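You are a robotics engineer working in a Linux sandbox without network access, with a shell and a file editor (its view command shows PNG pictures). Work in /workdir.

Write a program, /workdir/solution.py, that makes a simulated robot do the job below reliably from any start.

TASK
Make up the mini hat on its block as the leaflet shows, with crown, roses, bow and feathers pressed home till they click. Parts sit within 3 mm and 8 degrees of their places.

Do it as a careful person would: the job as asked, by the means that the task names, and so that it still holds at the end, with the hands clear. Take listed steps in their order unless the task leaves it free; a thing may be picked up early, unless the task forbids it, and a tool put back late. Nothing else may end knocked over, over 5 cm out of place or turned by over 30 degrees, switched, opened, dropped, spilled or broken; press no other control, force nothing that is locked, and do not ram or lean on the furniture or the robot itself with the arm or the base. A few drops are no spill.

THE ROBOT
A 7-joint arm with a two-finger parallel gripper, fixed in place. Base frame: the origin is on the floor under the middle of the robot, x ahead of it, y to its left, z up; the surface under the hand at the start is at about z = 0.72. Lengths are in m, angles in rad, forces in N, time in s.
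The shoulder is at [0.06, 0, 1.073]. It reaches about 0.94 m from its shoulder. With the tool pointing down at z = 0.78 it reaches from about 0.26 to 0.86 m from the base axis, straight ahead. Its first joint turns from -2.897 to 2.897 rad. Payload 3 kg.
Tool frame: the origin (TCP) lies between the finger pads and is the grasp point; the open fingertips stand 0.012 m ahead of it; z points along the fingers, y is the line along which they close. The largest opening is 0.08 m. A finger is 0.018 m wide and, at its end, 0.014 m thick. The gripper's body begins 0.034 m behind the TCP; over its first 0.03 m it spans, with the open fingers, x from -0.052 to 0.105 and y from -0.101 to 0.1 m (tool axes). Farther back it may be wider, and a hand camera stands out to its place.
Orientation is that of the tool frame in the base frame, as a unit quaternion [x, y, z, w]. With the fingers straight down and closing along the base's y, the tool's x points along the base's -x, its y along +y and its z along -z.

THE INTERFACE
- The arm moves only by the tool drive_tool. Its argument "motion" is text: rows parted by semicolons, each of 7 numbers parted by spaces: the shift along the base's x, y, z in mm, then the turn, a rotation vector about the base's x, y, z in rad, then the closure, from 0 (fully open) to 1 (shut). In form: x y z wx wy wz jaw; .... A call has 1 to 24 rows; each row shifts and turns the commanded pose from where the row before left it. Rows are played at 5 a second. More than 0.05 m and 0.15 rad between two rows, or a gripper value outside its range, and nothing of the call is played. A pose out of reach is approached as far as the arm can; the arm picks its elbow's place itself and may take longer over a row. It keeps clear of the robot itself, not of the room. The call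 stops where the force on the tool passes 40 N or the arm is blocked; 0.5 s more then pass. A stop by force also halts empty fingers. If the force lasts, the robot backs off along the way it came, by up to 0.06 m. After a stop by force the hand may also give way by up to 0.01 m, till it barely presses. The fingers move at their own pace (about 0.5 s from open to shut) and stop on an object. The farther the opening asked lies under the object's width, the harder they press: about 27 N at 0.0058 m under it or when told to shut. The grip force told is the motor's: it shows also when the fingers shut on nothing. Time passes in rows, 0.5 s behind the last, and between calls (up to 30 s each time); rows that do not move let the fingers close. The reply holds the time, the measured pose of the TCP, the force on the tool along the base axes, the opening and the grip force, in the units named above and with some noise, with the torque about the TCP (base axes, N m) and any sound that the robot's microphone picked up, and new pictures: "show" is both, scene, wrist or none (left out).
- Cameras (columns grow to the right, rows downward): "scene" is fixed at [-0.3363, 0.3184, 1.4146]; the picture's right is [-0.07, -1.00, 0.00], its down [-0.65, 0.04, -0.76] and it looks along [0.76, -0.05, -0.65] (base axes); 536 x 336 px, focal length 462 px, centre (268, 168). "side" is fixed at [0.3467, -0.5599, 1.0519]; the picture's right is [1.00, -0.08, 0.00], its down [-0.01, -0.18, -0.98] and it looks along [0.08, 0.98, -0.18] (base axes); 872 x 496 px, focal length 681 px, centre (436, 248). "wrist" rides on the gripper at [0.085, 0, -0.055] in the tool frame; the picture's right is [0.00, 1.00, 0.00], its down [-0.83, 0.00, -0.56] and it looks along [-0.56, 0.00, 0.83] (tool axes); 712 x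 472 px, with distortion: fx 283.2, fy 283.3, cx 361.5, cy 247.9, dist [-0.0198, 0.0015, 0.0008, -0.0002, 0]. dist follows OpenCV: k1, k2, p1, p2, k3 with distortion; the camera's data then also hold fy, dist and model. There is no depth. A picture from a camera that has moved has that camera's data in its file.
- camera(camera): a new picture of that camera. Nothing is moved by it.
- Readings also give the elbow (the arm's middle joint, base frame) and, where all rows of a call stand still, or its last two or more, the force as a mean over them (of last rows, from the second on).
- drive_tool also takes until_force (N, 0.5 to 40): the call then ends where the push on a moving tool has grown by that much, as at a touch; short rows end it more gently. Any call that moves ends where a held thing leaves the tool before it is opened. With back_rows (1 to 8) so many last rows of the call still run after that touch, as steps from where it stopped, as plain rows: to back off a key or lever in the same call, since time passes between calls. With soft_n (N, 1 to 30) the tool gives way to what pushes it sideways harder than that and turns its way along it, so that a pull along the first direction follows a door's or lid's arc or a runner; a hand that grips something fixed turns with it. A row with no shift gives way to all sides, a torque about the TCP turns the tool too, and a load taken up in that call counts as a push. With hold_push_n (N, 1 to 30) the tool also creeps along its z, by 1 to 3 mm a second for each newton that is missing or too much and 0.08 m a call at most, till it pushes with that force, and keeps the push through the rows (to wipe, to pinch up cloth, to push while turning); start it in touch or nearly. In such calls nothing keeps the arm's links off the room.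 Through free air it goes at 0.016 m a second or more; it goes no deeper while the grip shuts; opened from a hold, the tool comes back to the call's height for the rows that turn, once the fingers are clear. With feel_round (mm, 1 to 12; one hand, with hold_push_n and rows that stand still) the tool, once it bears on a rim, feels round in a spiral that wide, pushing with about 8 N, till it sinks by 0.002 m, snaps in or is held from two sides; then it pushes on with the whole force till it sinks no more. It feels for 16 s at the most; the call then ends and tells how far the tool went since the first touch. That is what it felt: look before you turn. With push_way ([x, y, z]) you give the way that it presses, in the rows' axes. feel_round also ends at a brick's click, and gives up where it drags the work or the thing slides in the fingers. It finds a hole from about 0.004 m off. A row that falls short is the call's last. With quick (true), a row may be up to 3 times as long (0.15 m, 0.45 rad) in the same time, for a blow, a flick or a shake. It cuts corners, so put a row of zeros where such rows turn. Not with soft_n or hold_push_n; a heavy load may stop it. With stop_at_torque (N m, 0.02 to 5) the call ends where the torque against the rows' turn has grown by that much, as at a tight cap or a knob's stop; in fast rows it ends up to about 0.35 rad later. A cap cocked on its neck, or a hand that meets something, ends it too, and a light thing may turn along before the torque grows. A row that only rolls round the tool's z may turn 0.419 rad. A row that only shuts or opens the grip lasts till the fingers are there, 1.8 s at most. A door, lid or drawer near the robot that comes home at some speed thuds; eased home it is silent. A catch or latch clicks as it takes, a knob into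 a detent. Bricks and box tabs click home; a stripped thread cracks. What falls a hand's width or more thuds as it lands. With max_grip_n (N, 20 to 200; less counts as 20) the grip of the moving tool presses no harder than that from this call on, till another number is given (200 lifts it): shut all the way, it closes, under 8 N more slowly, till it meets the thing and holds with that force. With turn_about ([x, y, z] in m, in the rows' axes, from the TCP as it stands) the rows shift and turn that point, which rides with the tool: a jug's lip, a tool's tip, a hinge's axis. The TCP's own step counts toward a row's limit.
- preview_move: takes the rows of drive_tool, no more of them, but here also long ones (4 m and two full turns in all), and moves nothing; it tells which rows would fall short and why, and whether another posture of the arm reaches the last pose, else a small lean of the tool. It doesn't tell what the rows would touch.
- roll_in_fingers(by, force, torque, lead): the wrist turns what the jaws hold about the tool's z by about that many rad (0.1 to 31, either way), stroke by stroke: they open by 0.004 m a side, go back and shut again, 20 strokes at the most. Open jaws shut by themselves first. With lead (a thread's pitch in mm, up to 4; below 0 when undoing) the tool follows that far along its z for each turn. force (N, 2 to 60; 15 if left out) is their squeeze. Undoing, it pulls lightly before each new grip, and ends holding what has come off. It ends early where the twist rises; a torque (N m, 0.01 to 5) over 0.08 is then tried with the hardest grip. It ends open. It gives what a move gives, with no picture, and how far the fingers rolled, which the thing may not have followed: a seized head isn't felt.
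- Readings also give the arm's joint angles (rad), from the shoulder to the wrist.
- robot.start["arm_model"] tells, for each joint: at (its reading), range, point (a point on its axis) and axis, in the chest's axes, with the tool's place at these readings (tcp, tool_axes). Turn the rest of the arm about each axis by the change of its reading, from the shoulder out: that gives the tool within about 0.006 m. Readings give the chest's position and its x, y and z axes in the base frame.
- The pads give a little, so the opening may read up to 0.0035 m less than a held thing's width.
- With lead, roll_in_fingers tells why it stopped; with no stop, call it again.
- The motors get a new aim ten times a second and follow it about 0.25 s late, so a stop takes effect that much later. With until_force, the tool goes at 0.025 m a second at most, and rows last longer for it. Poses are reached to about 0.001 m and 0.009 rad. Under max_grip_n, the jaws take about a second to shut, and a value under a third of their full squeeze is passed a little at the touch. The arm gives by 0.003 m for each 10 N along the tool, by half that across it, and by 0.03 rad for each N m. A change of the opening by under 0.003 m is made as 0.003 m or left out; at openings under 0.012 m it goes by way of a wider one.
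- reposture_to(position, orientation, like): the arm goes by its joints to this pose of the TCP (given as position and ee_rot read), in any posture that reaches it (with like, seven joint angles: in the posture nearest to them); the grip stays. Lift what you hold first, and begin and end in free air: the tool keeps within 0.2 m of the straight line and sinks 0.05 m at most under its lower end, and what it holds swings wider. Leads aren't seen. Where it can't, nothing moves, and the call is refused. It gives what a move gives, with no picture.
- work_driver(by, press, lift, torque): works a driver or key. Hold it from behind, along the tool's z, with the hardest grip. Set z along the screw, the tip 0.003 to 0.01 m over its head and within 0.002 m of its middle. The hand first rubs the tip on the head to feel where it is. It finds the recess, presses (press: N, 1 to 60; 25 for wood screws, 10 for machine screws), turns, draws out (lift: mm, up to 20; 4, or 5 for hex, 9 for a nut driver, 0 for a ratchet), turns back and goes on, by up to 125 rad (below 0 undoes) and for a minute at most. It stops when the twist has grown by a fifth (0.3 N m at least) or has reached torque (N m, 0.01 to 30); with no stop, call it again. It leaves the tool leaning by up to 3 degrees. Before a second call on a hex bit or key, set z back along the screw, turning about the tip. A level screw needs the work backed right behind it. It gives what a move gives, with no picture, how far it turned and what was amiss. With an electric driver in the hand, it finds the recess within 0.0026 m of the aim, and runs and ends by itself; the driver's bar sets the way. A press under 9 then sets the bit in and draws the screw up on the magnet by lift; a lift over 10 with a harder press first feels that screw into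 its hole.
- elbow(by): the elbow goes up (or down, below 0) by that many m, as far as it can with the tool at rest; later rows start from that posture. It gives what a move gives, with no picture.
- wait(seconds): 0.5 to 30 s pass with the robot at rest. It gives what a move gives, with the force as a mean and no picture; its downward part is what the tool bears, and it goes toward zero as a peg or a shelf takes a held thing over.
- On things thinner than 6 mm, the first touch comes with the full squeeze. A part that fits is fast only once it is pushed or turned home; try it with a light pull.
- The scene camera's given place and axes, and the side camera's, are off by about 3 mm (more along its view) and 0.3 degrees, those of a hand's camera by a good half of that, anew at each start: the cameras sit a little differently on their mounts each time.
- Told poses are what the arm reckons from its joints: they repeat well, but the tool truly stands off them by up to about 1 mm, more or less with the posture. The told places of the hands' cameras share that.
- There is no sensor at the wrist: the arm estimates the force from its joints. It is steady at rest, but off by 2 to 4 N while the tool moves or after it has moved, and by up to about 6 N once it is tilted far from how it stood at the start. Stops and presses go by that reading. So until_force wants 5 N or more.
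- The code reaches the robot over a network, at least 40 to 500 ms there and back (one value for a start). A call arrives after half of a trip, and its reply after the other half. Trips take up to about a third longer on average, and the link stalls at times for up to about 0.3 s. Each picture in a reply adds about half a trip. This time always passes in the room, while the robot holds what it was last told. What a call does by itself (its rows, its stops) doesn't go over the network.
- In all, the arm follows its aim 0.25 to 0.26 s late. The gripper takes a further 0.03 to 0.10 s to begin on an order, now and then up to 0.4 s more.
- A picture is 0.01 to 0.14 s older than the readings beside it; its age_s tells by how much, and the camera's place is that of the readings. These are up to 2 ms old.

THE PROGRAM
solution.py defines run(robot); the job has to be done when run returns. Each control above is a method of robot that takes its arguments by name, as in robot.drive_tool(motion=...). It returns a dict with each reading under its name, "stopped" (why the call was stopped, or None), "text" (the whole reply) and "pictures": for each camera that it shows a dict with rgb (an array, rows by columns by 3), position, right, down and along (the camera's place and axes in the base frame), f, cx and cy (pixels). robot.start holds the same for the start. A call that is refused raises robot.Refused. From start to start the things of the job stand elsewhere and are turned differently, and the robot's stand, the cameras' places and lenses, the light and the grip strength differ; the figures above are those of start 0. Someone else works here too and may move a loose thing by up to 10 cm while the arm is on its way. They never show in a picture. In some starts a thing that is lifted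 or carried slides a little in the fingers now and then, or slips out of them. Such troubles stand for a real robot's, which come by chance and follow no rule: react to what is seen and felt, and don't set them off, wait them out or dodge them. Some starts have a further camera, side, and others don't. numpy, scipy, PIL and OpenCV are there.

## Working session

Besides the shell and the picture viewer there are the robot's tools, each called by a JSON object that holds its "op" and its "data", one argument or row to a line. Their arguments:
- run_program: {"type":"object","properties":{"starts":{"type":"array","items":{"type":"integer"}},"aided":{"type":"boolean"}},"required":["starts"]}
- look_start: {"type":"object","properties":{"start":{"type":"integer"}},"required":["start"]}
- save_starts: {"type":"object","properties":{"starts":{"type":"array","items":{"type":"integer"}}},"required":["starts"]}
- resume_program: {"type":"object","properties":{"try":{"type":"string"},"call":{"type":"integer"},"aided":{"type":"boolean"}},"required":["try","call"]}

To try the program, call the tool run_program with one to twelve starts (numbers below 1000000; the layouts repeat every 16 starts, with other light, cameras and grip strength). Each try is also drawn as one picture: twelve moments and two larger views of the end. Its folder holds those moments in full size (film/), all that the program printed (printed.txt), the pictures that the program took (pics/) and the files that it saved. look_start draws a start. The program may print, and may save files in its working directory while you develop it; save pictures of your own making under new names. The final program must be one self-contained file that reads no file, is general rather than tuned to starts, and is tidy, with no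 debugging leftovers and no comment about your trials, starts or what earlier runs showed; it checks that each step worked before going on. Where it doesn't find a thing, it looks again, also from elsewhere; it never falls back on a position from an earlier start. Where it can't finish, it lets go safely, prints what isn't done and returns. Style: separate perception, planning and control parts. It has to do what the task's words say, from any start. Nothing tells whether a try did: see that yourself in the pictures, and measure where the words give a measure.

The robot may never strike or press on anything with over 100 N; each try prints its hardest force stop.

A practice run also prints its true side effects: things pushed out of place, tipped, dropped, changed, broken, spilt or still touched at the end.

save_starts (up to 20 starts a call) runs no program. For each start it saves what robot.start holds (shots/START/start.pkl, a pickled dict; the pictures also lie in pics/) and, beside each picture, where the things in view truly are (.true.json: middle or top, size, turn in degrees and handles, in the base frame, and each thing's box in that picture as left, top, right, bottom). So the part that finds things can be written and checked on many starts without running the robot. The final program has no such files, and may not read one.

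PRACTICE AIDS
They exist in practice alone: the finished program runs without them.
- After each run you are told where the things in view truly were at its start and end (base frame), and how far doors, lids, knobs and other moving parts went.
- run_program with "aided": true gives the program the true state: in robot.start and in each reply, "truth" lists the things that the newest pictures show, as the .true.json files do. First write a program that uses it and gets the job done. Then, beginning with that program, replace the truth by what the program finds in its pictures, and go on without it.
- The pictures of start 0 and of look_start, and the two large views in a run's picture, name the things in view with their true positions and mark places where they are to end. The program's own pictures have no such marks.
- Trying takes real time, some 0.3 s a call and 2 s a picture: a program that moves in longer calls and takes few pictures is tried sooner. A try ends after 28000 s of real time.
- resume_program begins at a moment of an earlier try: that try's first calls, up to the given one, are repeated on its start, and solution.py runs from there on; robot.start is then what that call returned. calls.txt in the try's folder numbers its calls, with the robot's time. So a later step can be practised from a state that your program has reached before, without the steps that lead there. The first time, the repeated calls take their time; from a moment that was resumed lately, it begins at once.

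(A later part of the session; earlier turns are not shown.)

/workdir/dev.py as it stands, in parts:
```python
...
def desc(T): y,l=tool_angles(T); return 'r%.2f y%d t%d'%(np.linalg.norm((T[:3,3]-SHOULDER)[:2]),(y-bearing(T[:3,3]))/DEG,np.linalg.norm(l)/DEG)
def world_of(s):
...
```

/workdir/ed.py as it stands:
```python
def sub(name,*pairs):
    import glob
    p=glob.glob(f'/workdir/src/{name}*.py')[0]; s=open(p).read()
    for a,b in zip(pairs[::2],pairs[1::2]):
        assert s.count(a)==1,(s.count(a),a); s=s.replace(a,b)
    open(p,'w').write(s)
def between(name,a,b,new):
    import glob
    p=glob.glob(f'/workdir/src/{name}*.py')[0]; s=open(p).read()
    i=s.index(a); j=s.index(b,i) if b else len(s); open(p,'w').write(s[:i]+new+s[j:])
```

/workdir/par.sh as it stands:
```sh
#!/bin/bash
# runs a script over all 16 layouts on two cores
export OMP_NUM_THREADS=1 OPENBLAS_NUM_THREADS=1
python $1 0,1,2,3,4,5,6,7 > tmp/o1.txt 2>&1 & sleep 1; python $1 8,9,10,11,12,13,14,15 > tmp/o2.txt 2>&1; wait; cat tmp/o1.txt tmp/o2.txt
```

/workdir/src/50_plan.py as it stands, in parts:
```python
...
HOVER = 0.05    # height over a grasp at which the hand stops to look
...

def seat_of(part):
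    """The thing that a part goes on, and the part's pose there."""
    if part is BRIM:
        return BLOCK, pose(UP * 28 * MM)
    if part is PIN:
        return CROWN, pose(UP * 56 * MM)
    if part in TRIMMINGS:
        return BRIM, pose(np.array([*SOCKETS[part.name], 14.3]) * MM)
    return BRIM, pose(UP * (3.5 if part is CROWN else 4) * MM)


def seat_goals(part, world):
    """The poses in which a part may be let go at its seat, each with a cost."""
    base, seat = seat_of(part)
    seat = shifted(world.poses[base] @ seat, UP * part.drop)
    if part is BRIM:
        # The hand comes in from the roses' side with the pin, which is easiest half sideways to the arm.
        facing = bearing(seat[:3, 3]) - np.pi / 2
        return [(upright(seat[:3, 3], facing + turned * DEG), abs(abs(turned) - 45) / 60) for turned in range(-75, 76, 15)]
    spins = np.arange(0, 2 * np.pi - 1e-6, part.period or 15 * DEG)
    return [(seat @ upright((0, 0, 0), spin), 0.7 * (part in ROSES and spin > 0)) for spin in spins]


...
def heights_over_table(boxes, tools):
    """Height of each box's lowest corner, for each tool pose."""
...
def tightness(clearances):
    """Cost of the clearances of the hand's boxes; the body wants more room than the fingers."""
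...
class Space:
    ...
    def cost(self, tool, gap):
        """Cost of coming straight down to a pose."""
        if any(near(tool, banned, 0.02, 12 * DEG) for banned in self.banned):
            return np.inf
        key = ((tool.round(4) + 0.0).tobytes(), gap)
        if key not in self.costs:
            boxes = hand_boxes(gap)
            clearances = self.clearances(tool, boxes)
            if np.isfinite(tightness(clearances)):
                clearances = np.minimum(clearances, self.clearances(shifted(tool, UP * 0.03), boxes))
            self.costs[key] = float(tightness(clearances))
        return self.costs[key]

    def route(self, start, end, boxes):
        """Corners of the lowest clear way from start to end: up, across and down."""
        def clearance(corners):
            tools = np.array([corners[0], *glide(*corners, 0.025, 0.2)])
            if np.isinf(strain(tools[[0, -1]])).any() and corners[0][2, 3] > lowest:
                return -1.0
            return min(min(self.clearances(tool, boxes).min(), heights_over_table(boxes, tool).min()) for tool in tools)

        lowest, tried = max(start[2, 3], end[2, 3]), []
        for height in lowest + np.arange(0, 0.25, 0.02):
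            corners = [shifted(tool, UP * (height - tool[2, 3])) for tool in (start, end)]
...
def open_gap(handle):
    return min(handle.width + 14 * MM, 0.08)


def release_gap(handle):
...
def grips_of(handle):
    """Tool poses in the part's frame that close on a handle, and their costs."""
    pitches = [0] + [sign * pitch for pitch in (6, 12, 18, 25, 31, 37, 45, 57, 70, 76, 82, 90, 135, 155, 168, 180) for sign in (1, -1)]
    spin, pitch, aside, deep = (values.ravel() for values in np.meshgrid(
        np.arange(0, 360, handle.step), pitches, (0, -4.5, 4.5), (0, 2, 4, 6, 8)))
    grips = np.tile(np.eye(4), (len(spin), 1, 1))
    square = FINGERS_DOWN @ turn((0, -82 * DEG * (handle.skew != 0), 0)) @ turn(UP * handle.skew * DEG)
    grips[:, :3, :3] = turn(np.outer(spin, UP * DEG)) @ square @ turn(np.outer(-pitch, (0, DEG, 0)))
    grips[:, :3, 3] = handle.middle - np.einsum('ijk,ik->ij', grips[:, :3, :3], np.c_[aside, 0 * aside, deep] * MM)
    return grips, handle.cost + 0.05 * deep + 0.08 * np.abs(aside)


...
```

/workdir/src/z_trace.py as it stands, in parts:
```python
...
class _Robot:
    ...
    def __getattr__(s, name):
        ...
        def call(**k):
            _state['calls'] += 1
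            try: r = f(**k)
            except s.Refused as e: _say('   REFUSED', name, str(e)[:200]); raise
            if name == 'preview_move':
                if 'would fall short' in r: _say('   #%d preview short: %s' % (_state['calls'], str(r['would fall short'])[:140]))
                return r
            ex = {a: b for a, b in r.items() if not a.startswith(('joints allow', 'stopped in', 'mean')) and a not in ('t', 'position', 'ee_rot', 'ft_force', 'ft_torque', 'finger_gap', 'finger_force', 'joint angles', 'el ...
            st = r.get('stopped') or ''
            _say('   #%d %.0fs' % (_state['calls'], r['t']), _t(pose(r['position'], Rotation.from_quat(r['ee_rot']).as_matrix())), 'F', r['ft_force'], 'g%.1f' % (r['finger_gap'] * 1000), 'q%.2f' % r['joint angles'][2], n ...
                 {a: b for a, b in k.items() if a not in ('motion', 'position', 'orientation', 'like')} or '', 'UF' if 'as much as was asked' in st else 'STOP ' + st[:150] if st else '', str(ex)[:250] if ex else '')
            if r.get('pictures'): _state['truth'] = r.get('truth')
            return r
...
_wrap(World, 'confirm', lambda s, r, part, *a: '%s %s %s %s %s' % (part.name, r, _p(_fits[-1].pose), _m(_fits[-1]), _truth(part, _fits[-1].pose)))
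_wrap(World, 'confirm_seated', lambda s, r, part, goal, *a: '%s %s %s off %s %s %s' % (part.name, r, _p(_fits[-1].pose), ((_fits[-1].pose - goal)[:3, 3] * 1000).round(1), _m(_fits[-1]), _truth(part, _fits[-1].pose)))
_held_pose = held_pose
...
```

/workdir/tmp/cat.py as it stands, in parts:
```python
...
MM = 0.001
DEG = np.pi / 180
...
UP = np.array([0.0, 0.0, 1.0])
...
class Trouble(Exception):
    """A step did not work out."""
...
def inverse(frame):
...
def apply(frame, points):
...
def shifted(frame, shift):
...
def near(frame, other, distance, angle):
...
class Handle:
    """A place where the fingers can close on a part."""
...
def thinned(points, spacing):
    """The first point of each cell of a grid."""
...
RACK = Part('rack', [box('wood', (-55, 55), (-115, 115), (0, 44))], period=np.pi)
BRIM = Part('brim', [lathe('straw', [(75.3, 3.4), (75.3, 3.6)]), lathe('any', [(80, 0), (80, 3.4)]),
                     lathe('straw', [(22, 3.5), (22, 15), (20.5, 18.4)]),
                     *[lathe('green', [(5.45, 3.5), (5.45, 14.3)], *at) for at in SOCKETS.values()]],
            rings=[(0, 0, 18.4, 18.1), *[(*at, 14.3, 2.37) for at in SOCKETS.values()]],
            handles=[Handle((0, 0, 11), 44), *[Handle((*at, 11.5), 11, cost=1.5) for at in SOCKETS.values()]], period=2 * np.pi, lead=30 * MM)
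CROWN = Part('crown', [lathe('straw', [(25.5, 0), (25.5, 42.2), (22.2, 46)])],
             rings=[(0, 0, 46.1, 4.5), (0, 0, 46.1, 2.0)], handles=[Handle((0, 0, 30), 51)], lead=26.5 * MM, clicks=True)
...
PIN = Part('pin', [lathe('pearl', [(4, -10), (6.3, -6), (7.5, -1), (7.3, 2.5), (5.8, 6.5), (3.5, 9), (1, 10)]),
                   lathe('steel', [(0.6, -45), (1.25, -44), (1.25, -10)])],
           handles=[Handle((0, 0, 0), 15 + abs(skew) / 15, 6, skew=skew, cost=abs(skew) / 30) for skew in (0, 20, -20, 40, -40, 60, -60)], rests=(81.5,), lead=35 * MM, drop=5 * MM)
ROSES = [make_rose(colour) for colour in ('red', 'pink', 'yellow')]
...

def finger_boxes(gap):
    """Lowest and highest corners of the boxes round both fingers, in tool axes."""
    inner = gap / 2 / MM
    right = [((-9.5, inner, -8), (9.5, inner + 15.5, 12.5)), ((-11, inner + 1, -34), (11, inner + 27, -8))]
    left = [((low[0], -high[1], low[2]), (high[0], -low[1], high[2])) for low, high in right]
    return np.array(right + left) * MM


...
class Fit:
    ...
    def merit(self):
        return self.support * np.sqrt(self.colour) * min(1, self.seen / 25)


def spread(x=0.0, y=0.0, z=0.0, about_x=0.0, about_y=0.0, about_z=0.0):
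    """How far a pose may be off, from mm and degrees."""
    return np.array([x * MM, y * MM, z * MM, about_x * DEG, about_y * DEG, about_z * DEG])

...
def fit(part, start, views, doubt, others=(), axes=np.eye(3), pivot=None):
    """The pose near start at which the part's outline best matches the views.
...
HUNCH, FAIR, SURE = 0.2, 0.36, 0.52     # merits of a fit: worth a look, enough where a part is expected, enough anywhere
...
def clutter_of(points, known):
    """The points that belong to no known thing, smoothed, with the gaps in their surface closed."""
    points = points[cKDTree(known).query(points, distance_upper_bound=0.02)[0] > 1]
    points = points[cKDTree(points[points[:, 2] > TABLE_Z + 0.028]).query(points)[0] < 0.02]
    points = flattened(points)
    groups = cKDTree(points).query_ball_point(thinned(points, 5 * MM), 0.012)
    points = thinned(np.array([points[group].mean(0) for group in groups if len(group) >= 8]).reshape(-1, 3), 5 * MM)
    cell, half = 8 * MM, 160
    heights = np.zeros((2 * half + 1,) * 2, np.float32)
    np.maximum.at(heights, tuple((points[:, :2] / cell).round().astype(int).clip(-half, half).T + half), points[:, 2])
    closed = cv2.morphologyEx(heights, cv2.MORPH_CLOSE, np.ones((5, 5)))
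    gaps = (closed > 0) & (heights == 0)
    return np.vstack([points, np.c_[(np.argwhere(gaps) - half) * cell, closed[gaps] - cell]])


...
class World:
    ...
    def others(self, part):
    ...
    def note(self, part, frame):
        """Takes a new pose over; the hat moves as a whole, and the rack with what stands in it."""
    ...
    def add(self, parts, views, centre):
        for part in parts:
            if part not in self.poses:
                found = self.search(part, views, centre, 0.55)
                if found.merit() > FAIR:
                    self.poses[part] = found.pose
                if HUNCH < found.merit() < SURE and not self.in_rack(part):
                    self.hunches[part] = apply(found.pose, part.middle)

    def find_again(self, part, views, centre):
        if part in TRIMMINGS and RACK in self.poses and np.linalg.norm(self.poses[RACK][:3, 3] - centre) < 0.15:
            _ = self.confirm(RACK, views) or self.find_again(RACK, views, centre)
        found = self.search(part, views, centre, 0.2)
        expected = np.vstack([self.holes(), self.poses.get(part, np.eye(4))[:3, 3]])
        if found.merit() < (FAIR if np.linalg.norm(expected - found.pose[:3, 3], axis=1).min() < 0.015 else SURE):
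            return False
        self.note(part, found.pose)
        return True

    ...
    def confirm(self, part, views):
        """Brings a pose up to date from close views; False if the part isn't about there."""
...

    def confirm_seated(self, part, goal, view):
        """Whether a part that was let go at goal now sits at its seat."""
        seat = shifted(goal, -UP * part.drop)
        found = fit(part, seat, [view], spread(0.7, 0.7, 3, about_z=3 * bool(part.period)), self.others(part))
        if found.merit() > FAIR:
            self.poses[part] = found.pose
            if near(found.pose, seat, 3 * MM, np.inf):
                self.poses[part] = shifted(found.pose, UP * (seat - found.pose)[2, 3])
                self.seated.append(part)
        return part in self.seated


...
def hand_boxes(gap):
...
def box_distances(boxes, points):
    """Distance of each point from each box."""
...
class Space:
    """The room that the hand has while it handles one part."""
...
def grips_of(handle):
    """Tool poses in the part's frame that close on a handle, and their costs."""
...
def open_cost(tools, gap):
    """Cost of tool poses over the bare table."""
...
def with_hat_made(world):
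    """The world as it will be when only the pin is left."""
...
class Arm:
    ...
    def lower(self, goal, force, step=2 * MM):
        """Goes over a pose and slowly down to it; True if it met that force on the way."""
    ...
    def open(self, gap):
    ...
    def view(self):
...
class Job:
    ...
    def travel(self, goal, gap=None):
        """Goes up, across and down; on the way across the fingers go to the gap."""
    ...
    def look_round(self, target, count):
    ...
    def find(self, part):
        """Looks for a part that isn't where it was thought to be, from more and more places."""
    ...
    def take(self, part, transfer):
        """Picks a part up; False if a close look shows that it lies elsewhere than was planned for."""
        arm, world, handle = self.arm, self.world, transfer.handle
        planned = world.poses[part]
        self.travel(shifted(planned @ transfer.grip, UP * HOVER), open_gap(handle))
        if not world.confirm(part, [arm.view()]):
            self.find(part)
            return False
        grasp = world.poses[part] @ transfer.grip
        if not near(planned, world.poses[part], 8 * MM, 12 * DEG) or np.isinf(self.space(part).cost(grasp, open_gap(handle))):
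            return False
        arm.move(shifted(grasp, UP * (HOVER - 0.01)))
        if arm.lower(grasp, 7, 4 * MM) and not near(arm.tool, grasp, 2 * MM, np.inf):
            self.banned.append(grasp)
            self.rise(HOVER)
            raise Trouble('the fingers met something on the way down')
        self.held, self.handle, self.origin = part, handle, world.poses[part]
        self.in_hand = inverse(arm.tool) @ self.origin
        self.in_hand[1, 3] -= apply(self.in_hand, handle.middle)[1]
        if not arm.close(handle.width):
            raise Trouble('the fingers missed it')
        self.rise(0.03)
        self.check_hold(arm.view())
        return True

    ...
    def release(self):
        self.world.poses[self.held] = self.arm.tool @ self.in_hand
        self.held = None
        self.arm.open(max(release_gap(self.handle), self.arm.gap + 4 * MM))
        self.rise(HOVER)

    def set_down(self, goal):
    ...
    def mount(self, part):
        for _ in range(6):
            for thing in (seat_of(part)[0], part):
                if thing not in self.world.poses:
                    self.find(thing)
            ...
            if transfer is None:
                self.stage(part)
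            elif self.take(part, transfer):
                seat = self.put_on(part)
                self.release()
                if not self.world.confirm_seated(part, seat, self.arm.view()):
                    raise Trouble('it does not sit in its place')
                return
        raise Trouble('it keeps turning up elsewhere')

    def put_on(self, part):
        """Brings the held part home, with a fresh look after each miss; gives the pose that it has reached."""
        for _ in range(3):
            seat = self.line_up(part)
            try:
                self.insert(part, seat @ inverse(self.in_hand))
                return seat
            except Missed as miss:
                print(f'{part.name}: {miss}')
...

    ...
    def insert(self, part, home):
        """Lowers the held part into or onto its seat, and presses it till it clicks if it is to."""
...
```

```bash
cd /workdir && for f in p5 p6 p7 s2; do echo "--- $f"; cat tmp/$f.py; done; cat brief.py lg.sh; ls runs | tail -20
```

```text
--- p5
import sys; sys.path.insert(0,'.')
from dev import *
for s in map(int,sys.argv[1].split(',')):
    w=world_of(s); line='%2d'%s; t0=time.time(); extra=''
    for part in (BRIM,CROWN,BAND,*TRIMMINGS,PIN):
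        if part in (BRIM,ROSES[0],FEATHERS[0],PIN):
            sp=Space(w,PIN); st=w.poses[PIN]; pl=best_transfer(PIN,st,[(st,0)],sp,False); line+=' %4.1f'%pl.cost+('s' if pl.handle.skew else ' ') if pl else '  --  '
        sp=Space(w,part); seats=seat_goals(part,w); st=w.poses[part]
        pl=best_transfer(part,st,seats,sp,True)
        if pl is None: extra+=' NO '+part.name
        elif pl.cost>2.5: extra+=' [%s c%.1f %s > %s]'%(part.name,pl.cost,desc(st@pl.grip),desc(pl.goal@pl.grip))
        w.poses[part]=pl.goal if pl else seats[0][0]
    print(line,extra,'%.0fs'%(time.time()-t0),flush=True)
--- p6
import sys; sys.path.insert(0,'.')
from dev import *
ims=[]
for s in (9,10,13,14,7,11):
    w=world_of(s); c=w.poses[PIN][:2,3]; im=np.full((500,500,3),255,np.uint8)
    def dr(pts,col,r=1):
        for p in pts[np.argsort(pts[:,2])]:
            q=(p[:2]-c)*1250+250; cv2.circle(im,(int(q[0]),int(500-q[1])),r,col(p[2]-.72),-1)
    dr(w.skins(),lambda h:(200-int(h*1400),150,0)); dr(w.clutter,lambda h:(0,int(np.clip(255-h*1200,0,255)),255) if h>.03 else (255,0,255),2)
    d=unit((SHOULDER[:2]-c)); cv2.arrowedLine(im,(250,250),(int(250+d[0]*100),int(250-d[1]*100)),(0,0,0)); cv2.putText(im,'%d r%.3f'%(s,np.linalg.norm(c-SHOULDER[:2])),(5,20),0,.6,(0,0,0)); ims.append(im)
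sheet(ims,3)
--- p7
import sys; sys.path.insert(0,'.')
from dev import *
from scipy.optimize import differential_evolution
for s in map(int,sys.argv[1].split(',')):
    w=with_hat_made(world_of(s)); sp=Space(w,PIN); T=w.poses[PIN]; c=T[:3,3]
    k=np.linalg.norm(sp.points-c,axis=1)<.3; sp.points=sp.points[k]; sp.margins=sp.margins[k]; own=apply(T,PIN.skin)
    pa=np.arctan2(T[1,2],T[0,2])
    for off in (0,25):
        def mk(x):
            A=tool_axes(pa+x[0],[x[1],x[2],0]); return pose(c-A@(x[3:6]*MM),A),.015+.012+2*abs(x[4])*MM
        def f(x,show=False):
            tool,gap=mk(x); B=hand_boxes(gap)
            if not np.isfinite(strain(tool)): return 100
            sk=abs(tool[:3,1]@T[:3,2])
            if sk>np.sin(62*DEG): return 100
            cl=np.minimum(sp.clearances(tool,B),heights_over_table(B,tool)); cl=np.minimum(cl,box_distances(B,apply(inverse(tool),own)).min(1)+np.array([1]*4+[9]*5)*MM)
            pen=(box_distances(B,apply(inverse(tool),sp.points))==0).sum() if cl.min()<=0 else 0
            if show: print(s,off,desc(tool),'skew %.0f'%(np.arcsin(sk)/DEG),x[3:].round(1),(cl*1000).round(1))
            return -(cl*1000+np.array([2]*4+[0]*5)).min()+pen*.01
        r=differential_evolution(f,[(-3.2,3.2),(-.6,.6),(-.6,.6),(-3,3),(-off-.01,off+.01),(0,8)],maxiter=60,popsize=15,seed=1,polish=False,tol=0); f(r.x,True)
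--- s2
import sys; sys.path.insert(0,'.')
from dev import *
import resource
_s=World.search
def search(s,part,*a):
    f=_s(s,part,*a); s.m[part]=f; return f
World.search=search
for s in map(int,sys.argv[1].split(',')):
    t0=time.time(); vs=survey_views(RUNS[s]); TP=true_poses(s); w=World(); w.m={}
    d=pickle.load(open(f'shots/{s}/start.pkl','rb'))['pictures']['scene']; mid=d['position']+d['along']*(TABLE_Z-d['position'][2])/d['along'][2]
    n=sum(not v.d['poses'] for v in vs); far=vs[:n]; close=[v for v in vs[n:] if 'red rose' not in v.d['poses']]
    w.map_table(far,mid); w.confirm(RACK,close); w.add_small_parts(far+close,mid)
    line='%2d n%d+%d'%(s,len(far),len(close))
    for p,f in w.m.items():
        cands=[TP[k] for k in TP if k.split()[-1]==p.name.split()[-1] and ('feather' in k or k==p.name)]
        e=min(np.linalg.norm((f.pose-T)[:2,3]) for T in cands)*1000
        if e>3 or f.merit()<.52 or p is PIN: line+=' [%s e%.0f m%.2f s%.2f]'%(p.name,e,f.merit(),f.support)
    print(line,'%.0fs %dMB'%(time.time()-t0,resource.getrusage(0).ru_maxrss/1024),flush=True)
    pickle.dump(dict(raised=w.raised,clutter=w.clutter,poses={p.name:T for p,T in w.poses.items()}),open(f'tmp/w{s}.pkl','wb'))
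import sys,re
d=sys.argv[1]; L=open(d+'/log.txt').read().split('\n'); out=[]; part='survey'; probes={}; weak=[]
for l in L:
    if l.startswith('> mount') or l.startswith('> stage'): part=l[8:]
    if l.startswith(('!!','Traceback','END','> find','> stage')) or 'Error' in l or 'REFUSED' in l or 'preview short' in l or 'out of reach,' in l or ('STOP' in l and 'it sank' not in l) or ("'heard'" in l and 'snap' not in l): out.append(re.sub(r"F \[.*?\] ",'',l.strip())[:190])
    if "'until_force': 5} UF" in l: probes[part]=probes.get(part,0)+1
    if 'feel_round' in l: probes[part+'*']=probes.get(part+'*',0)+1
    m=re.match(r'  (search|confirm|confirm_seated) (.*?) (True|False|\[).*m(\d\.\d\d)',l)
    if m and float(m[4])<.45: weak.append('%s %s %s'%(m[1][:1]+m[1][8:9],m[2],m[4]))
t=[l for l in L if l.startswith('   #') and 'preview' not in l]
print('==',d.split('/')[-1],t[-1].split()[1] if t else '',probes,'weak:',', '.join(weak)); 
for l in out[:int(sys.argv[2]) if len(sys.argv)>2 else 14]: print('  ',l)
if len(out)>14: print('   ...',len(out),out[-2:])
#!/bin/bash
for d in $(ls -dtr /workdir/runs/$1*); do python /workdir/brief.py $d $2; done
020_start6
021_start0
021_start1
021_start2
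021_start3
022_start1
023_start1
024_start10
024_start11
024_start12
024_start13
024_start14
024_start15
024_start2
024_start4
024_start5
024_start7
024_start8
024_start9
025_start15
```

```bash
cd /workdir && ./par.sh tmp/p5.py; python tmp/p6.py
```

```text
 0  1.0   1.0   1.0   1.0   [pin c6.5 r0.61 y190 t37 > r0.38 y-61 t45] 4s
 1  1.0   0.9   0.9   0.9   NO pin 5s
 2  0.9   0.9   0.9   0.9   NO pin 6s
 3  1.2   1.3   1.3   2.1s  NO pin 5s
 4  3.1s  3.1s  1.5   1.5   NO pin 6s
 5  0.9   1.7   2.5s  3.1s  NO pin 5s
 6  3.0s  3.0s  3.0s  3.0s  NO pin 6s
 7  2.3s  3.8s  4.9s  4.9s  NO band NO pin 9s
 8  2.0   2.0   1.4   1.4   NO pin 5s
 9  --    --    --    --    NO pin 5s
10  --    5.5s  5.5s  5.5s  NO pin 7s
11  --    --    --    3.3s  NO pin 7s
12  3.4s  3.4s  3.4s  3.4s  [brim c4.3 r0.82 y-2 t12 > r0.57 y16 t12] NO pin 6s
13  --    --    --    5.4s  NO pin 7s
14  --    --    --    4.2s  NO pin 6s
15  3.6s  3.6s  3.6s  3.9s  NO pin 7s
```

View /workdir/tmp/a.png

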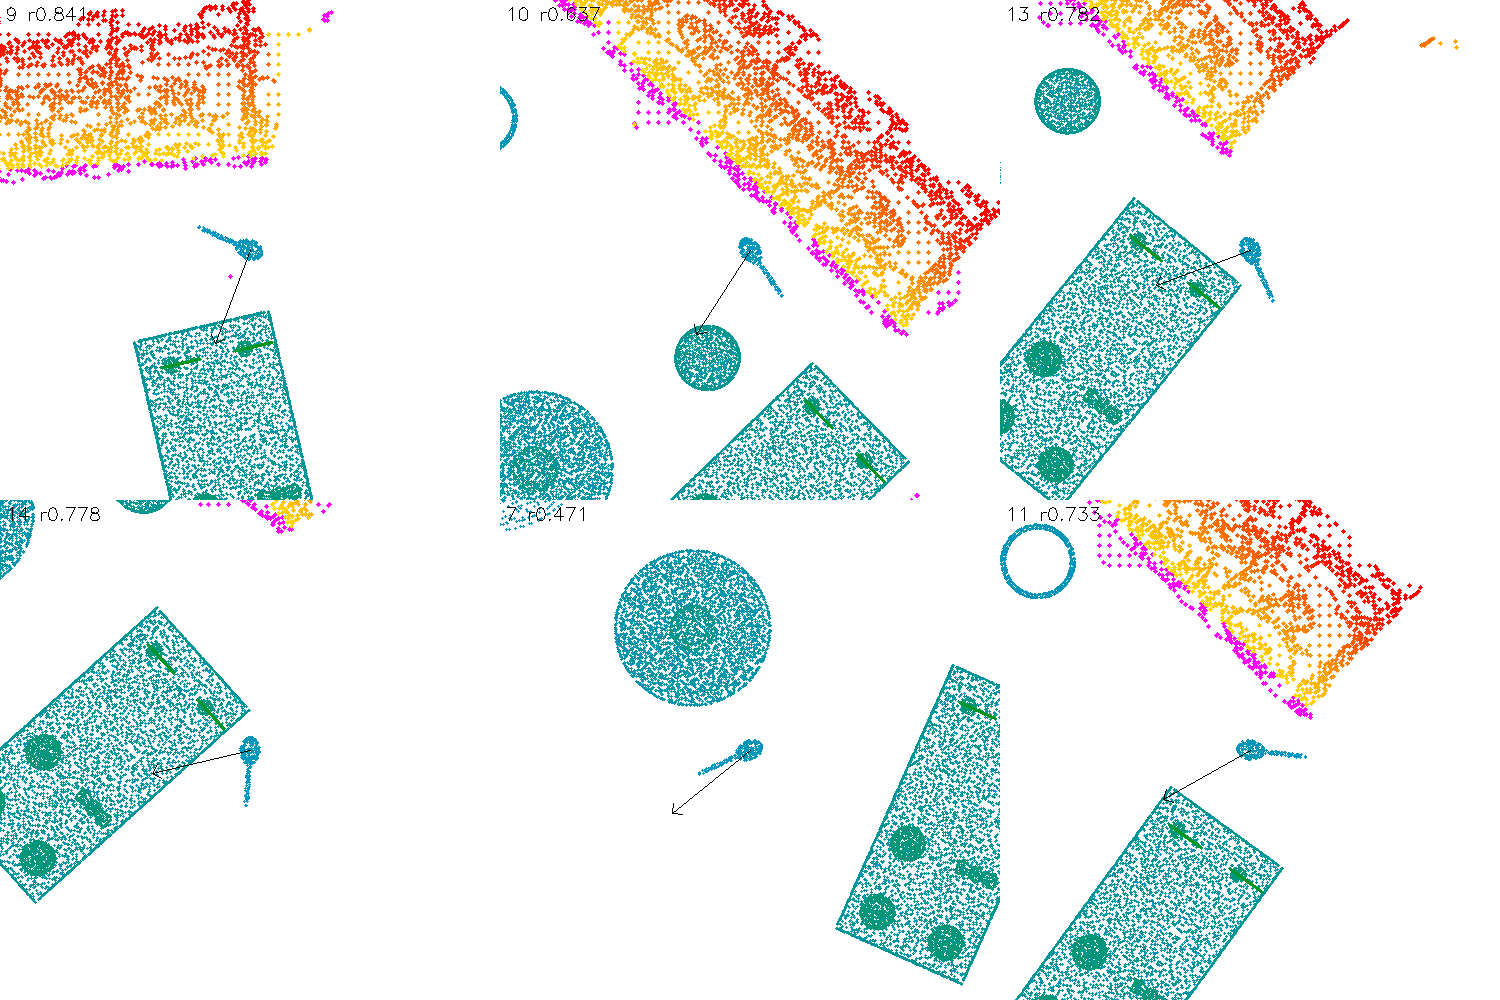

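```bash
cd /workdir && cat src/t_stuck.py; cat runs/025_start15/printed.txt | cut -c1-250 | head -20; python sh.py 024_start15 "> insert crown" 22 0 a; echo; python sh.py 024_start7 "> mount band" 40 0
```

```text
def run(robot):
    d=Dev(robot); T=d.tool
    def go(shift,gap,n=2,rot=0,**k):
        t0=d.last['t']; row='%f %f %f 0 0 %f %f'%(*(np.array(shift)/n),rot/n,1-gap/80)
        r=d.last=robot.drive_tool(motion=';'.join([row]*n),**k)
        tr=[(np.round(np.array(t['centre'])*1000),round(t['tilt']),round(t['yaw'])) for t in r.get('truth') or [] if 'crown' in t['name'] or 'hat block' in t['name']] if k.get('show') else ''
        d.say('SHOW',shift,gap,'dt %.1f'%(r['t']-t0),np.round(np.array(r['position'])*1000,1),r['ft_force'],r['ft_torque'],r['finger_gap'],r['stopped'],tr)
    go([0,0,0],57); go([0,0,8],57,show='wrist'); go([0,0,-8],57); go([0,0,0],0); go([0,0,0],57);  go([0,0,8],57,show='wrist'); go([0,0,-8],57)
    go([0,0,0],80); go([0,0,8],80,show='wrist'); go([0,0,-8],80)
> insert crown
 #99 159s [390.4 350.8 814.2 y44 l1] F [0.2, 0.1, 0.8] g50.2
 #100 162s [389.7 350.3 783.0 y44 l1] F [-0.2, 0.2, 0.3] g50.2 {uf7} UF {'heard': 'snap'}
> release
 #101 169s [390.9 350.1 783.6 y44 l1] F [3.3, -1.7, 0.6] g56.6
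 #102 171s [389.6 349.9 832.7 y44 l1] F [-0.6, 0.9, 1.4] g57.4
 #103 172s [389.7 350.0 832.6 y44 l1] F [-0.4, 0.8, 1.4] g57.4 V
 confirm_seated crown False [389.9 350.1 755.3 y-13.7 t0.0] off [0. 0.2 3.8] m0.26(s0.26 c1.00 n117) err(3.9 0.1 -47.7) true y-61 t2 (0.1s)
!! crown: it does not sit in its place
> mount crown
 plan crown cost 0.1 h[ 0. 0. 30.] grip [0. 0. 0.] at [389.7 349.7 782.9 y45 l0] to [389.8 349.9 781.5 y45 l0] (0.2s)
> take crown
 #105 173s [389.6 350.0 833.5 y45 l0] F [-1.0, 0.2, -0.5] g65.4
 #106 174s [389.7 350.0 833.5 y45 l0] F [-1.0, 0.1, -0.5] g65.4 V
 confirm crown False [393.9 349.3 752.8 y-13.8 t0.2] m0.23(s0.23 c1.00 n110) err(11.9 -0.6 -51.2) true y-61 t3 (0.1s)
> find crown
 #108 176s [389.8 349.3 945.8 y45 l0] F [0.3, -1.0, -0.5] g65.4
 #109 178s [342.1 299.0 944.9 y0 l0] F [-1.2, 0.4, 0.4] g65.4
 #110 178s [342.2 299.1 944.9 y0 l0] F [-1.0, 0.2, 0.6] g65.4 V
 #112 181s [421.4 287.1 947.0 y78 l0] F [0.2, -0.7, 1.0] g65.4
 #113 182s [420.9 287.3 946.8 y78 l0] F [-0.3, -0.3, -0.1] g65.4 V
 #115 187s [325.6 376.6 946.8 y-78 l1] F [-0.3, -1.1, -0.9] g65.4

> mount band
 plan None (0.6s)
> stage band
 plan band cost 5.5 h[0. 0. 7.] grip [ 5. -0. 8.] at [388.2 747.1 736.0 y-36 l18] to [169.6 521.0 736.0 y42 l18] (0.2s)
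> take band
    #107 213s [388.8 746.7 785.7 y-36 l18]
 confirm band True [385.4 745.1 720.0 y0.0 t0.0] m0.80(s0.80 c1.00 n259) err(-1.6 1.1 0.7) true y-93 t0 (0.1s)
 #109 218s [386.3 745.8 734.7 y-36 l18] F [0.7, 1.1, 0.2] g72.4 {uf7} STOP stopped in row 12: the force on the tool passed its limit at 40 N (the readings are from after the stop); the commanded pose 
    #112 223s [386.1 745.3 764.6 y-36 l18]
 held band m0.64(s0.71 c0.81 n192) d[-0.5 0.1 0.2] r[-0. 0.5 0.1]; m0.66(s0.73 c0.83 n189) d[-0.8 0.1 0.5] r[0. 0.5 0.5]; err(-0.5 1.2 -0.6) true y-93 t0
> set_down
> release
    #118 235s [171.3 519.4 784.8 y43 l18]
 confirm band True [171.6 518.7 720.3 y90.3 t0.0] m0.77(s0.78 c0.98 n248) err(-1.4 0.7 0.9) true y-3 t0 (0.1s)
> withdraw
 plan band cost 1.4 h[0. 0. 7.] grip [0. 0. 8.] at [171.6 518.7 735.3 y12 l0] to [375.9 399.6 767.0 y-45 l0] (0.7s)
> take band
    #127 251s [171.0 519.3 784.9 y13 l0]
 confirm band True [171.5 518.3 720.2 y90.3 t0.0] m0.79(s0.79 c1.00 n245) err(-1.5 0.3 0.9) true y-3 t0 (0.1s)
    #132 260s [172.4 517.6 764.6 y12 l0]
 held band m0.64(s0.72 c0.79 n250) d[-0.3 0.1 -0.2] r[-0.2 -0.1 0.1]; m0.64(s0.72 c0.78 n248) d[-0.2 0.1 -0.3] r[-0.3 -0. 0.7]; err(-1.6 0.7 0.5) true y-3 t0
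> line_up band
    #136 268s [374.2 398.8 826.7 y-45 l0]
 held band m0.62(s0.71 c0.77 n250) d[-0. -0. 0.] r[-0.1 -0. -0.1]; m0.62(s0.71 c0.77 n249) d[-0.1 -0. 0. ] r[-0.1 -0. -0.1]; err(-0.9 1.2 0.2) true y-86 t0
 confirm brim True [375.8 400.0 748.1 y6.7 t0.0] m0.53(s0.61 c0.77 n304) err(-1.2 1.0 0.3) true y6 t0 (0.2s)
> insert band
> release
    #141 279s [374.3 399.5 814.5 y-45 l0]
 confirm_seated band True [375.4 400.2 751.3 y6.7 t0.0] off [-0.3 0.2 -0.8] m0.62(s0.75 c0.67 n140) err(-0.6 1.2 -1.0) true y-86 t0 (0.1s)
> mount red rose
> withdraw
 plan red rose cost 0.5 h[ 0. 0. 11.] grip [0. 0. 6.] at [580.2 147.1 781.2 y6 l0] to [327.5 380.7 779.4 y-3 l0] (0.5s)
> take red rose
    #147 290s [578.7 146.9 830.8 y5 l0]
 confirm red rose True [579.9 147.0 764.3 y-23.6 t0.0] m0.59(s0.62 c0.90 n56) err(-0.1 1.0 0.3) true y-24 t0 (0.1s)
    #152 299s [579.6 146.6 811.2 y5 l0]
 held red rose m0.76(s0.86 c0.79 n62) d[-0. 0. 0.1] r[-0.1 0.2 -0. ]; m0.76(s0.85 c0.80 n62) d[0. 0. 0.] r[-0.3 0.6 -0.2]; err(-0.7 1.8 0.5) true y-24 t0
> line_up red rose
    #156 307s [327.7 380.5 805.7 y-3 l0]
 held red rose m0.61(s0.75 c0.65 n62) d[ 0. -0. -0.] r[-0.1 -0. -0. ]; m0.65(s0.82 c0.63 n61) d[-0.7 0. 0.4] r[-0.4 -1.5 -0.2]; err(-0.7 0.8 -0.1) true y7 t1
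 confirm brim True [375.5 399.7 748.1 y6.8 t0.0] m0.56(s0.66 c0.71 n274) err(-1.4 0.7 0.3) true y7 t0 (0.1s)
> insert red rose
 find_hole [-0.3 0. -0. ] (0.0s)
 #160 315s [326.9 379.9 779.8 y-3 l0] F [0.5, -0.5, 2.1] g25.4 {uf8} UF {'heard': 'snap'}
> release
    #163 319s [327.1 380.2 829.8 y-4 l0]
 confirm_seated red rose True [326.6 380.3 762.8 y6.8 t0.0] off [-0.6 -0.1 0.4] m0.58(s0.63 c0.86 n56) err(-1.3 0.3 0.8) true y6 t0 (0.1s)
> mount pink rose
 plan pink rose cost 0.5 h[ 0. 0. 11.] grip [0. 0. 6.] at [549.1 226.2 781.2 y42 l0] to [359.3 350.3 779.4 y47 l0] (0.6s)
> take pink rose
    #166 325s [548.9 225.9 831.0 y42 l0]
 confirm pink rose True [548.5 225.8 764.3 y-23.6 t0.0] m0.59(s0.63 c0.89 n56) err(-1.5 0.8 0.3) true y-24 t0 (0.1s)
```

```bash
cd /workdir && ls runs/025_start15; cat runs/025_start15/log.txt 2>/dev/null | cut -c1-250 | head -20; python sh.py 024_start7 "> take band" 12 0 a; grep -n "stopped in row 12" runs/024_start7/log.txt | cut -c1-400; sed -n 105,112p runs/024_start7/calls.txt | cut -c1-900
```

```text
calls.txt
film
film.png
log.txt
pics
printed.txt
solution.py
SHOW [0, 0, 0] 57 dt 1.2 [391.1 350.4 783.4] [2.7, -0.4, 1.4] [0.02, 0.21, 0.03] 0.0566 None 
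SHOW [0, 0, 8] 57 dt 1.0 [389.8 349.9 790.3] [1.4, 0.5, -1.0] [-0.04, 0.04, 0.03] 0.057 None [(array([389., 350., 749.]), 0, 140), (array([387., 350., 785.]), 5, -61)]
SHOW [0, 0, -8] 57 dt 1.1 [390.6 350.1 784.2] [2.5, 0.7, 2.1] [-0.11, 0.12, 0.11] 0.0566 None 
SHOW [0, 0, 0] 0 dt 1.6 [389.4 350.2 783.2] [-0.2, -0.3, 0.7] [0.06, 0.06, 0.03] 0.0505 None 
SHOW [0, 0, 0] 57 dt 1.0 [391.2 350.1 783.5] [2.3, -0.9, 1.3] [0.08, 0.06, 0.1] 0.057 None 
SHOW [0, 0, 8] 57 dt 1.0 [390.2 349.7 790.4] [-0.2, 0.0, -0.3] [0.13, -0.05, 0.02] 0.0574 None [(array([389., 351., 749.]), 0, 140), (array([387., 350., 785.]), 4, -61)]
SHOW [0, 0, -8] 57 dt 1.0 [390.2 350.2 784.5] [1.4, 0.7, 3.3] [0.11, 0.08, -0.09] 0.057 None 
SHOW [0, 0, 0] 80 dt 1.3 [389.6 350.4 782.8] [-1.5, -0.9, 1.2] [0.17, -0.07, 0.01] 0.0798 None 
SHOW [0, 0, 8] 80 dt 1.0 [389.7 350.  791.2] [0.4, -0.9, 0.2] [0.17, 0.07, 0.09] 0.0798 None [(array([389., 351., 749.]), 0, 140), (array([390., 351., 775.]), 0, -61)]
SHOW [0, 0, -8] 80 dt 1.0 [389.8 350.3 782.8] [0.9, 0.8, 1.4] [0.01, 0.14, 0.08] 0.0798 None 
> take band
 #105 210s [387.5 747.2 833.1 y-36 l18] F [1.2, 1.4, 2.3] g72.4
 #106 212s [388.6 746.9 786.0 y-36 l18] F [-0.6, 1.4, 1.1] g72.4
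 #107 213s [388.8 746.7 785.7 y-36 l18] F [-0.2, 1.1, 0.8] g72.4 V
 confirm band True [385.4 745.1 720.0 y0.0 t0.0] m0.80(s0.80 c1.00 n259) err(-1.6 1.1 0.7) true y-93 t0 (0.1s)
 #108 214s [387.0 746.3 776.6 y-37 l18] F [-0.2, 0.8, -0.1] g72.4
 #109 218s [386.3 745.8 734.7 y-36 l18] F [0.7, 1.1, 0.2] g72.4 {uf7} STOP stopped in row 12: the force on the tool passed its limit at 40 N (the readings are from after the stop); the commanded pose 
 #110 220s [386.3 745.9 734.7 y-36 l18] F [0.8, 1.2, 0.2] g56.7
 #111 221s [386.2 745.0 764.3 y-36 l18] F [-0.4, 0.5, 1.7] g56.7
 #112 223s [386.1 745.3 764.6 y-36 l18] F [-0.2, 0.2, 1.5] g56.7 V
 held band m0.64(s0.71 c0.81 n192) d[-0.5 0.1 0.2] r[-0. 0.5 0.1]; m0.66(s0.73 c0.83 n189) d[-0.8 0.1 0.5] r[0. 0.5 0.5]; err(-0.5 1.2 -0.6) true y-93 t0
> set_down
134:   #109 218s [386.3 745.8 734.7 y-36 l18] F [0.7, 1.1, 0.2] g72.4 q-0.15  {'until_force': 7} STOP stopped in row 12: the force on the tool passed its limit at 40 N (the readings are from after the stop); the commanded pose is now the measured one {'stops so far': '1, the hardest at 40 N'}
105 209.9 s drive_tool
106 211.8 s drive_tool
107 212.9 s drive_tool
108 214.5 s drive_tool
109 218.3 s drive_tool
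110 219.8 s drive_tool
111 221.3 s drive_tool
112 222.9 s drive_tool
```

```bash
cd /workdir && for d in runs/02[014]_*; do awk -v d=$d '/^> insert/{p=$3} /feel_round/{print d, p; print "   " prev; print "   " $0} {prev=$0}' $d/log.txt | cut -c1-330; done | head -70
```

```text
runs/020_start6 brim
      #88 160s [457.5 -17.9 786.8 y30 l0] F [-0.4, 2.1, -1.1] g42.8 {'until_force': 7} UF 
      #89 167s [454.4 -17.2 766.2 y30 l0] F [-0.1, 0.8, -1.7] g42.8 {'hold_push_n': 15, 'feel_round': 4, 'push_way': [0, 0, -1]} STOP stopped in row 3: it sank and bears again, or is held from two sides; the commanded pose is now the measured one {'the tool went since the first touch': [-0.0032, 0.0006, 0.0003]}
runs/020_start6 crown
      #107 192s [456.2 -16.8 793.2 y29 l0] F [-0.7, -1.4, -0.6] g50.4 {'until_force': 7} UF 
      #108 195s [456.2 -16.8 782.7 y29 l1] F [-0.6, 1.4, 0.3] g50.4 {'hold_push_n': 15, 'feel_round': 4, 'push_way': [0, 0, -1]} STOP stopped in row 3: it sank and bears again, or is held from two sides; the commanded pose is now the measured one {'the tool went since the first touch': [-0.0004, 0.0002, -0.0005], 'heard': 'snap'
runs/021_start3 brim
      #73 152s [446.2 293.2 788.9 y-45 l1] F [-1.1, 0.3, 0.2] g43.2 {'until_force': 7} UF 
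      #74 160s [444.9 290.7 766.7 y-45 l0] F [1.1, 0.7, 0.7] g43.2 {'hold_push_n': 15, 'feel_round': 4, 'push_way': [0, 0, -1]} STOP stopped in row 3: it sank and bears again, or is held from two sides; the commanded pose is now the measured one {'the tool went since the first touch': [-0.0009, -0.0019, -0.0002]}
runs/024_start10 brim
      #74 120s [229.3 363.6 787.7 y30 l1] F [0.8, 0.4, 1.6] g42.6 q0.12  {'until_force': 7} UF 
      #75 139s [227.2 358.0 765.6 y30 l1] F [1.0, 12.5, 4.7] g42.6 q0.08  {'hold_push_n': 15, 'feel_round': 4, 'push_way': [0, 0, -1]}  {'the tool went since the first touch': [-0.002, -0.0054, -0.0005]}
runs/024_start12 brim
      #85 180s [448.1 413.9 788.4 y17 l13] F [1.9, -2.9, 5.0] g8.7 q0.08  {'until_force': 7} UF 
      #86 183s [447.1 412.9 767.7 y18 l13] F [0.5, -2.0, 3.0] g8.7 q0.10  {'hold_push_n': 15, 'feel_round': 4, 'push_way': [0, 0, -1]} STOP stopped in row 3: it sank and bears again, or is held from two sides; the commanded pose is now the measured one {'the tool went since the first touch': [-0.0009, -0.0009, -0.0204]}
runs/024_start5 band
      #143 306s [194.9 450.1 784.0 y45 l0] F [0.3, 0.6, -0.4] g57.0 q-0.06  {'until_force': 7} UF 
      #144 316s [192.6 451.9 765.7 y44 l0] F [0.4, -1.2, 1.0] g57.0 q-0.05  {'hold_push_n': 15, 'feel_round': 4, 'push_way': [0, 0, -1]} STOP stopped in row 3: it sank and bears again, or is held from two sides; the commanded pose is now the measured one {'the tool went since the first touch': [-0.0027, 0.001, -0.0009]}
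```

```bash
cd /workdir && python - <<'E'
from ed import *
sub('10',"handles=[Handle((0, 0, 0), 15 + abs(skew) / 15, 6, skew=skew, cost=abs(skew) / 30) for skew in (0, 20, -20, 40, -40, 60, -60)], rests=(81.5,), lead=35 * MM, drop=5 * MM)",
"""handles=[Handle((0, 0, 0), 15 + abs(skew) / 30, 6, skew=skew, cost=(skew / 40) ** 2)
                    for skew in (0, 20, -20, 38, -38, 52, -52, 63, -63, 72, -72)],
           rests=(81.5,), lead=35 * MM, drop=5 * MM)""")
sub('30',"""        return self.support * np.sqrt(self.colour) * min(1, self.seen / 25)
""","""        return self.support * np.sqrt(self.colour) * min(1, self.seen / 25)

    def confirms(self):
        \"\"\"Whether it is good enough where the part is expected; close up, shade and gloss spoil the colours.\"\"\"
        return self.support * min(1, self.seen / 25) > 0.38 and self.colour > 0.15
""")
sub('40',"""    points = thinned(np.array([points[group].mean(0) for group in groups if len(group) >= 8]).reshape(-1, 3), 5 * MM)
""","""    points = thinned(np.array([points[group].mean(0) for group in groups if len(group) >= 8]).reshape(-1, 3), 5 * MM)
    points = points[cKDTree(points).query_ball_point(points, 0.02, return_length=True) >= 6]
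""",
"""        if found.merit() > FAIR:
            self.note(part, found.pose)
        return found.merit() > FAIR
""","""        if found.confirms():
            self.note(part, found.pose)
        return found.confirms()
""",
"""            _ = self.confirm(RACK, views) or self.find_again(RACK, views, centre)
""","""            if not self.confirm(RACK, views):
                self.find_again(RACK, views, centre)
""")
between('40',"    def confirm_seated",None,'''    def confirm_seated(self, part, views):
        """Whether a part that was let go at its seat now sits there."""
        base, seat = seat_of(part)
        seat = self.poses[base] @ seat
        start = shifted(self.poses[part], UP * (seat - self.poses[part])[2, 3])
        found = fit(part, start, views, spread(0.8, 0.8, 3, about_z=3 * bool(part.period)), self.others(part))
        off = (found.pose - seat)[:3, 3]
        if found.confirms() and abs(off[2]) < 3 * MM and np.linalg.norm(off) < 0.012:
            if part in (BRIM, CROWN):
                # These fit snugly, so they show where the block has been pushed to.
                self.note(base, shifted(self.poses[base], off * (1, 1, 0)))
            self.poses[part] = shifted(found.pose, -UP * off[2])
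            self.seated.append(part)
        return part in self.seated
''')
s=open('src/50_plan.py').read(); i=s.index('def seat_of'); j=s.index('def seat_goals'); seat=s[i:j]
sub('50',seat,'')
sub('10',"def finger_boxes",seat+"def finger_boxes")
sub('50',"""            clearances = self.clearances(tool, boxes)
            if np.isfinite(tightness(clearances)):
                clearances = np.minimum(clearances, self.clearances(shifted(tool, UP * 0.03), boxes))
            self.costs[key] = float(tightness(clearances))
        return self.costs[key]
""","""            clearances = self.clearances(tool, boxes)
            for rise in np.arange(0.01, HOVER + MM, 0.01):
                if np.isfinite(tightness(clearances)) and clearances.min() < 0.025:
                    clearances = np.minimum(clearances, self.clearances(shifted(tool, UP * rise), boxes))
            self.costs[key] = float(tightness(clearances))
        return self.costs[key]

    def widest_gap(self, tool, gap):
        \"\"\"How far the fingers can open from that gap without coming near anything.\"\"\"
        for wider in np.arange(0.08, gap, -6 * MM)[::-1]:
            boxes = finger_boxes(wider)
            if min(self.clearances(tool, boxes).min(), heights_over_table(boxes, tool).min()) < 4 * MM:
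                break
            gap = wider
        return gap
""",
"""    return min(handle.width + 14 * MM, 0.08)
""","""    \"\"\"With a skew grip the fingers start wide, and turn the part's shaft aside as they shut.\"\"\"
    return min(max(handle.width + 14 * MM, 26 * MM * np.tan(abs(handle.skew) * DEG)), 0.08)
""",
"""        np.arange(0, 360, handle.step), pitches, (0, -4.5, 4.5), (0, 2, 4, 6, 8)))""",
"""        np.arange(0, 360, handle.step), pitches, (0,) if handle.skew else (0, -4.5, 4.5), (0, 2, 4, 6, 8)))""")
sub('70',"""            self.find(part)
            return False
        grasp = world.poses[part] @ transfer.grip
""","""            self.find(part)
            if not near(planned, world.poses[part], 3 * MM, 8 * DEG):
                return False
            self.travel(shifted(planned @ transfer.grip, UP * HOVER), open_gap(handle))
        grasp = world.poses[part] @ transfer.grip
""",
"""        if arm.lower(grasp, 7, 4 * MM) and not near(arm.tool, grasp, 2 * MM, np.inf):
""","""        touched = arm.lower(shifted(grasp, UP * 4 * MM), 7, 4 * MM) or arm.lower(grasp, 7, MM)
        if touched and not near(arm.tool, grasp, 2.5 * MM, np.inf):
""",
"""        self.world.poses[self.held] = self.arm.tool @ self.in_hand
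        self.held = None
        self.arm.open(max(release_gap(self.handle), self.arm.gap + 4 * MM))
        self.rise(HOVER)
""","""        \"\"\"Lets go and rises, with the fingers as wide as there is room for, so that nothing clings to a pad.\"\"\"
        arm, space = self.arm, self.space()
        self.world.poses[self.held] = arm.tool @ self.in_hand
        self.held, gap = None, max(release_gap(self.handle), arm.gap + 4 * MM)
        for height in (0.012, HOVER - 0.012):
            gap = min(space.widest_gap(shifted(arm.tool, UP * rise), gap) for rise in np.arange(0, HOVER, 0.012))
            if gap > arm.gap + 3 * MM:
                arm.open(gap)
            self.rise(height)
""",
"""                seat = self.put_on(part)
                self.release()
                if not self.world.confirm_seated(part, seat, self.arm.view()):
                    raise Trouble('it does not sit in its place')
                return
""","""                self.put_on(part)
                self.release()
                return self.check_seat(part)
""",
"""    def put_on(self, part):
        \"\"\"Brings the held part home, with a fresh look after each miss; gives the pose that it has reached.\"\"\"
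""","""    def check_seat(self, part):
        world = self.world
        if not world.confirm_seated(part, [self.arm.view()]):
            if not world.confirm_seated(part, self.look_round(apply(world.poses[part], part.middle), 3)):
                raise Trouble('it does not sit in its place')

    def put_on(self, part):
        \"\"\"Brings the held part home, with a fresh look after each miss.\"\"\"
""",
"""                self.insert(part, seat @ inverse(self.in_hand))
                return seat
""","""                return self.insert(part, seat @ inverse(self.in_hand))
""")
sub('z_',"lambda s, r, part, goal, *a: '%s %s %s off %s %s %s' % (part.name, r, _p(_fits[-1].pose), ((_fits[-1].pose - goal)[:3, 3] * 1000).round(1),","lambda s, r, part, *a: '%s %s %s off %s %s %s' % (part.name, r, _p(_fits[-1].pose), ((_fits[-1].pose - s.poses[seat_of(part)[0]] @ seat_of(part)[1])[:3, 3] * 1000).round(1),",
"            if name == 'preview_move':","            if r.get('t', 0) > 1150: raise SystemError('dev cap')\n            if name == 'preview_move':")
E
./par.sh tmp/p5.py; for r in 024_start11 024_start12 021_start0; do grep "^   #" runs/$r/log.txt | tail -1 | cut -c1-30; tail -1 runs/$r/log.txt; done
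```

```text
 0  1.0   1.0   1.0   1.0   [pin c6.5 r0.61 y190 t37 > r0.38 y-61 t45] 5s
 1  1.0   0.9   0.9   0.9   NO pin 6s
 2  0.9   0.9   0.9   0.9   NO pin 5s
 3  1.2   1.3   1.3   1.7s  NO pin 6s
 4  2.7s  2.7s  1.5   1.5   NO pin 5s
 5  0.9   1.7   2.1s  2.7s  NO pin 5s
 6  2.8s  2.8s  2.8s  2.8s  NO pin 6s
 7  1.9s  3.6s  4.8s  4.8s  NO band NO pin 9s
 8  2.0   2.0   1.4   1.4   NO pin 7s
 9  --    --    --    --    NO pin 5s
10  5.4s  5.2s  5.2s  5.2s  NO pin 7s
11  --    --    --    3.2s  NO pin 6s
12  2.9s  2.9s  2.9s  2.9s  [brim c4.3 r0.82 y-2 t12 > r0.57 y16 t12] NO pin 5s
13  --    --    --    5.1s  NO pin 7s
14  --    --    --    3.8s  NO pin 7s
15  3.3s  3.3s  3.3s  3.4s  NO pin 6s
   #861 2097s [422.8 331.9 965
END cpu 187s views 187 calls 861
   #391 769s [467.3 455.9 965.
END cpu 135s views 87 calls 391
   #287 preview short: row 13,
END cpu 79s views 58 calls 288
```

```bash
cd /workdir && cat > tmp/p8.py <<'E'
import sys; sys.path.insert(0,'.')
from dev import *
s=int(sys.argv[1])
w=with_hat_made(world_of(s)); sp=Space(w,PIN); T=w.poses[PIN]
rows=[]
for h in PIN.handles:
    grips,costs=grips_of(h); tools=T@grips; c=open_cost(tools,open_gap(h)); ok=np.isfinite(c)
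    B=hand_boxes(open_gap(h))
    for tool,g in zip(tools[ok],grips[ok]):
        cl=sp.clearances(tool,B); own=box_distances(B,apply(inverse(g),PIN.skin)).min()
        rows.append((min(cl[:4].min()*2,cl[4:].min()),h.skew,desc(tool),(cl*1000).round(1),round(own*1000,1),(apply(inverse(g),h.middle)*1000).round(1)))
rows.sort(key=lambda r:-r[0]); print(len(rows))
for r in rows[:8]: print(r[1:])
E
python tmp/p8.py 9; sed -i 's/62\*DEG/73*DEG/; s/for off in (0,25)/for off in (0,)/; s/,.015+.012+2\*abs(x\[4\])\*MM/,min(.08,max(.029,.026*np.tan(np.arcsin(abs(A[:,1]@T[:3,2])))))/; s/(-3,3),(-off/(-.01,.01),(-off/' tmp/p7.py; python tmp/p7.py 9
```

```text
0
9 0 r0.84 y161 t15 skew 73 [ 0.  -0.   7.9] [-0.1  6.6  0.8 17.8  0.  20.3  1.9 30.  30. ]
```

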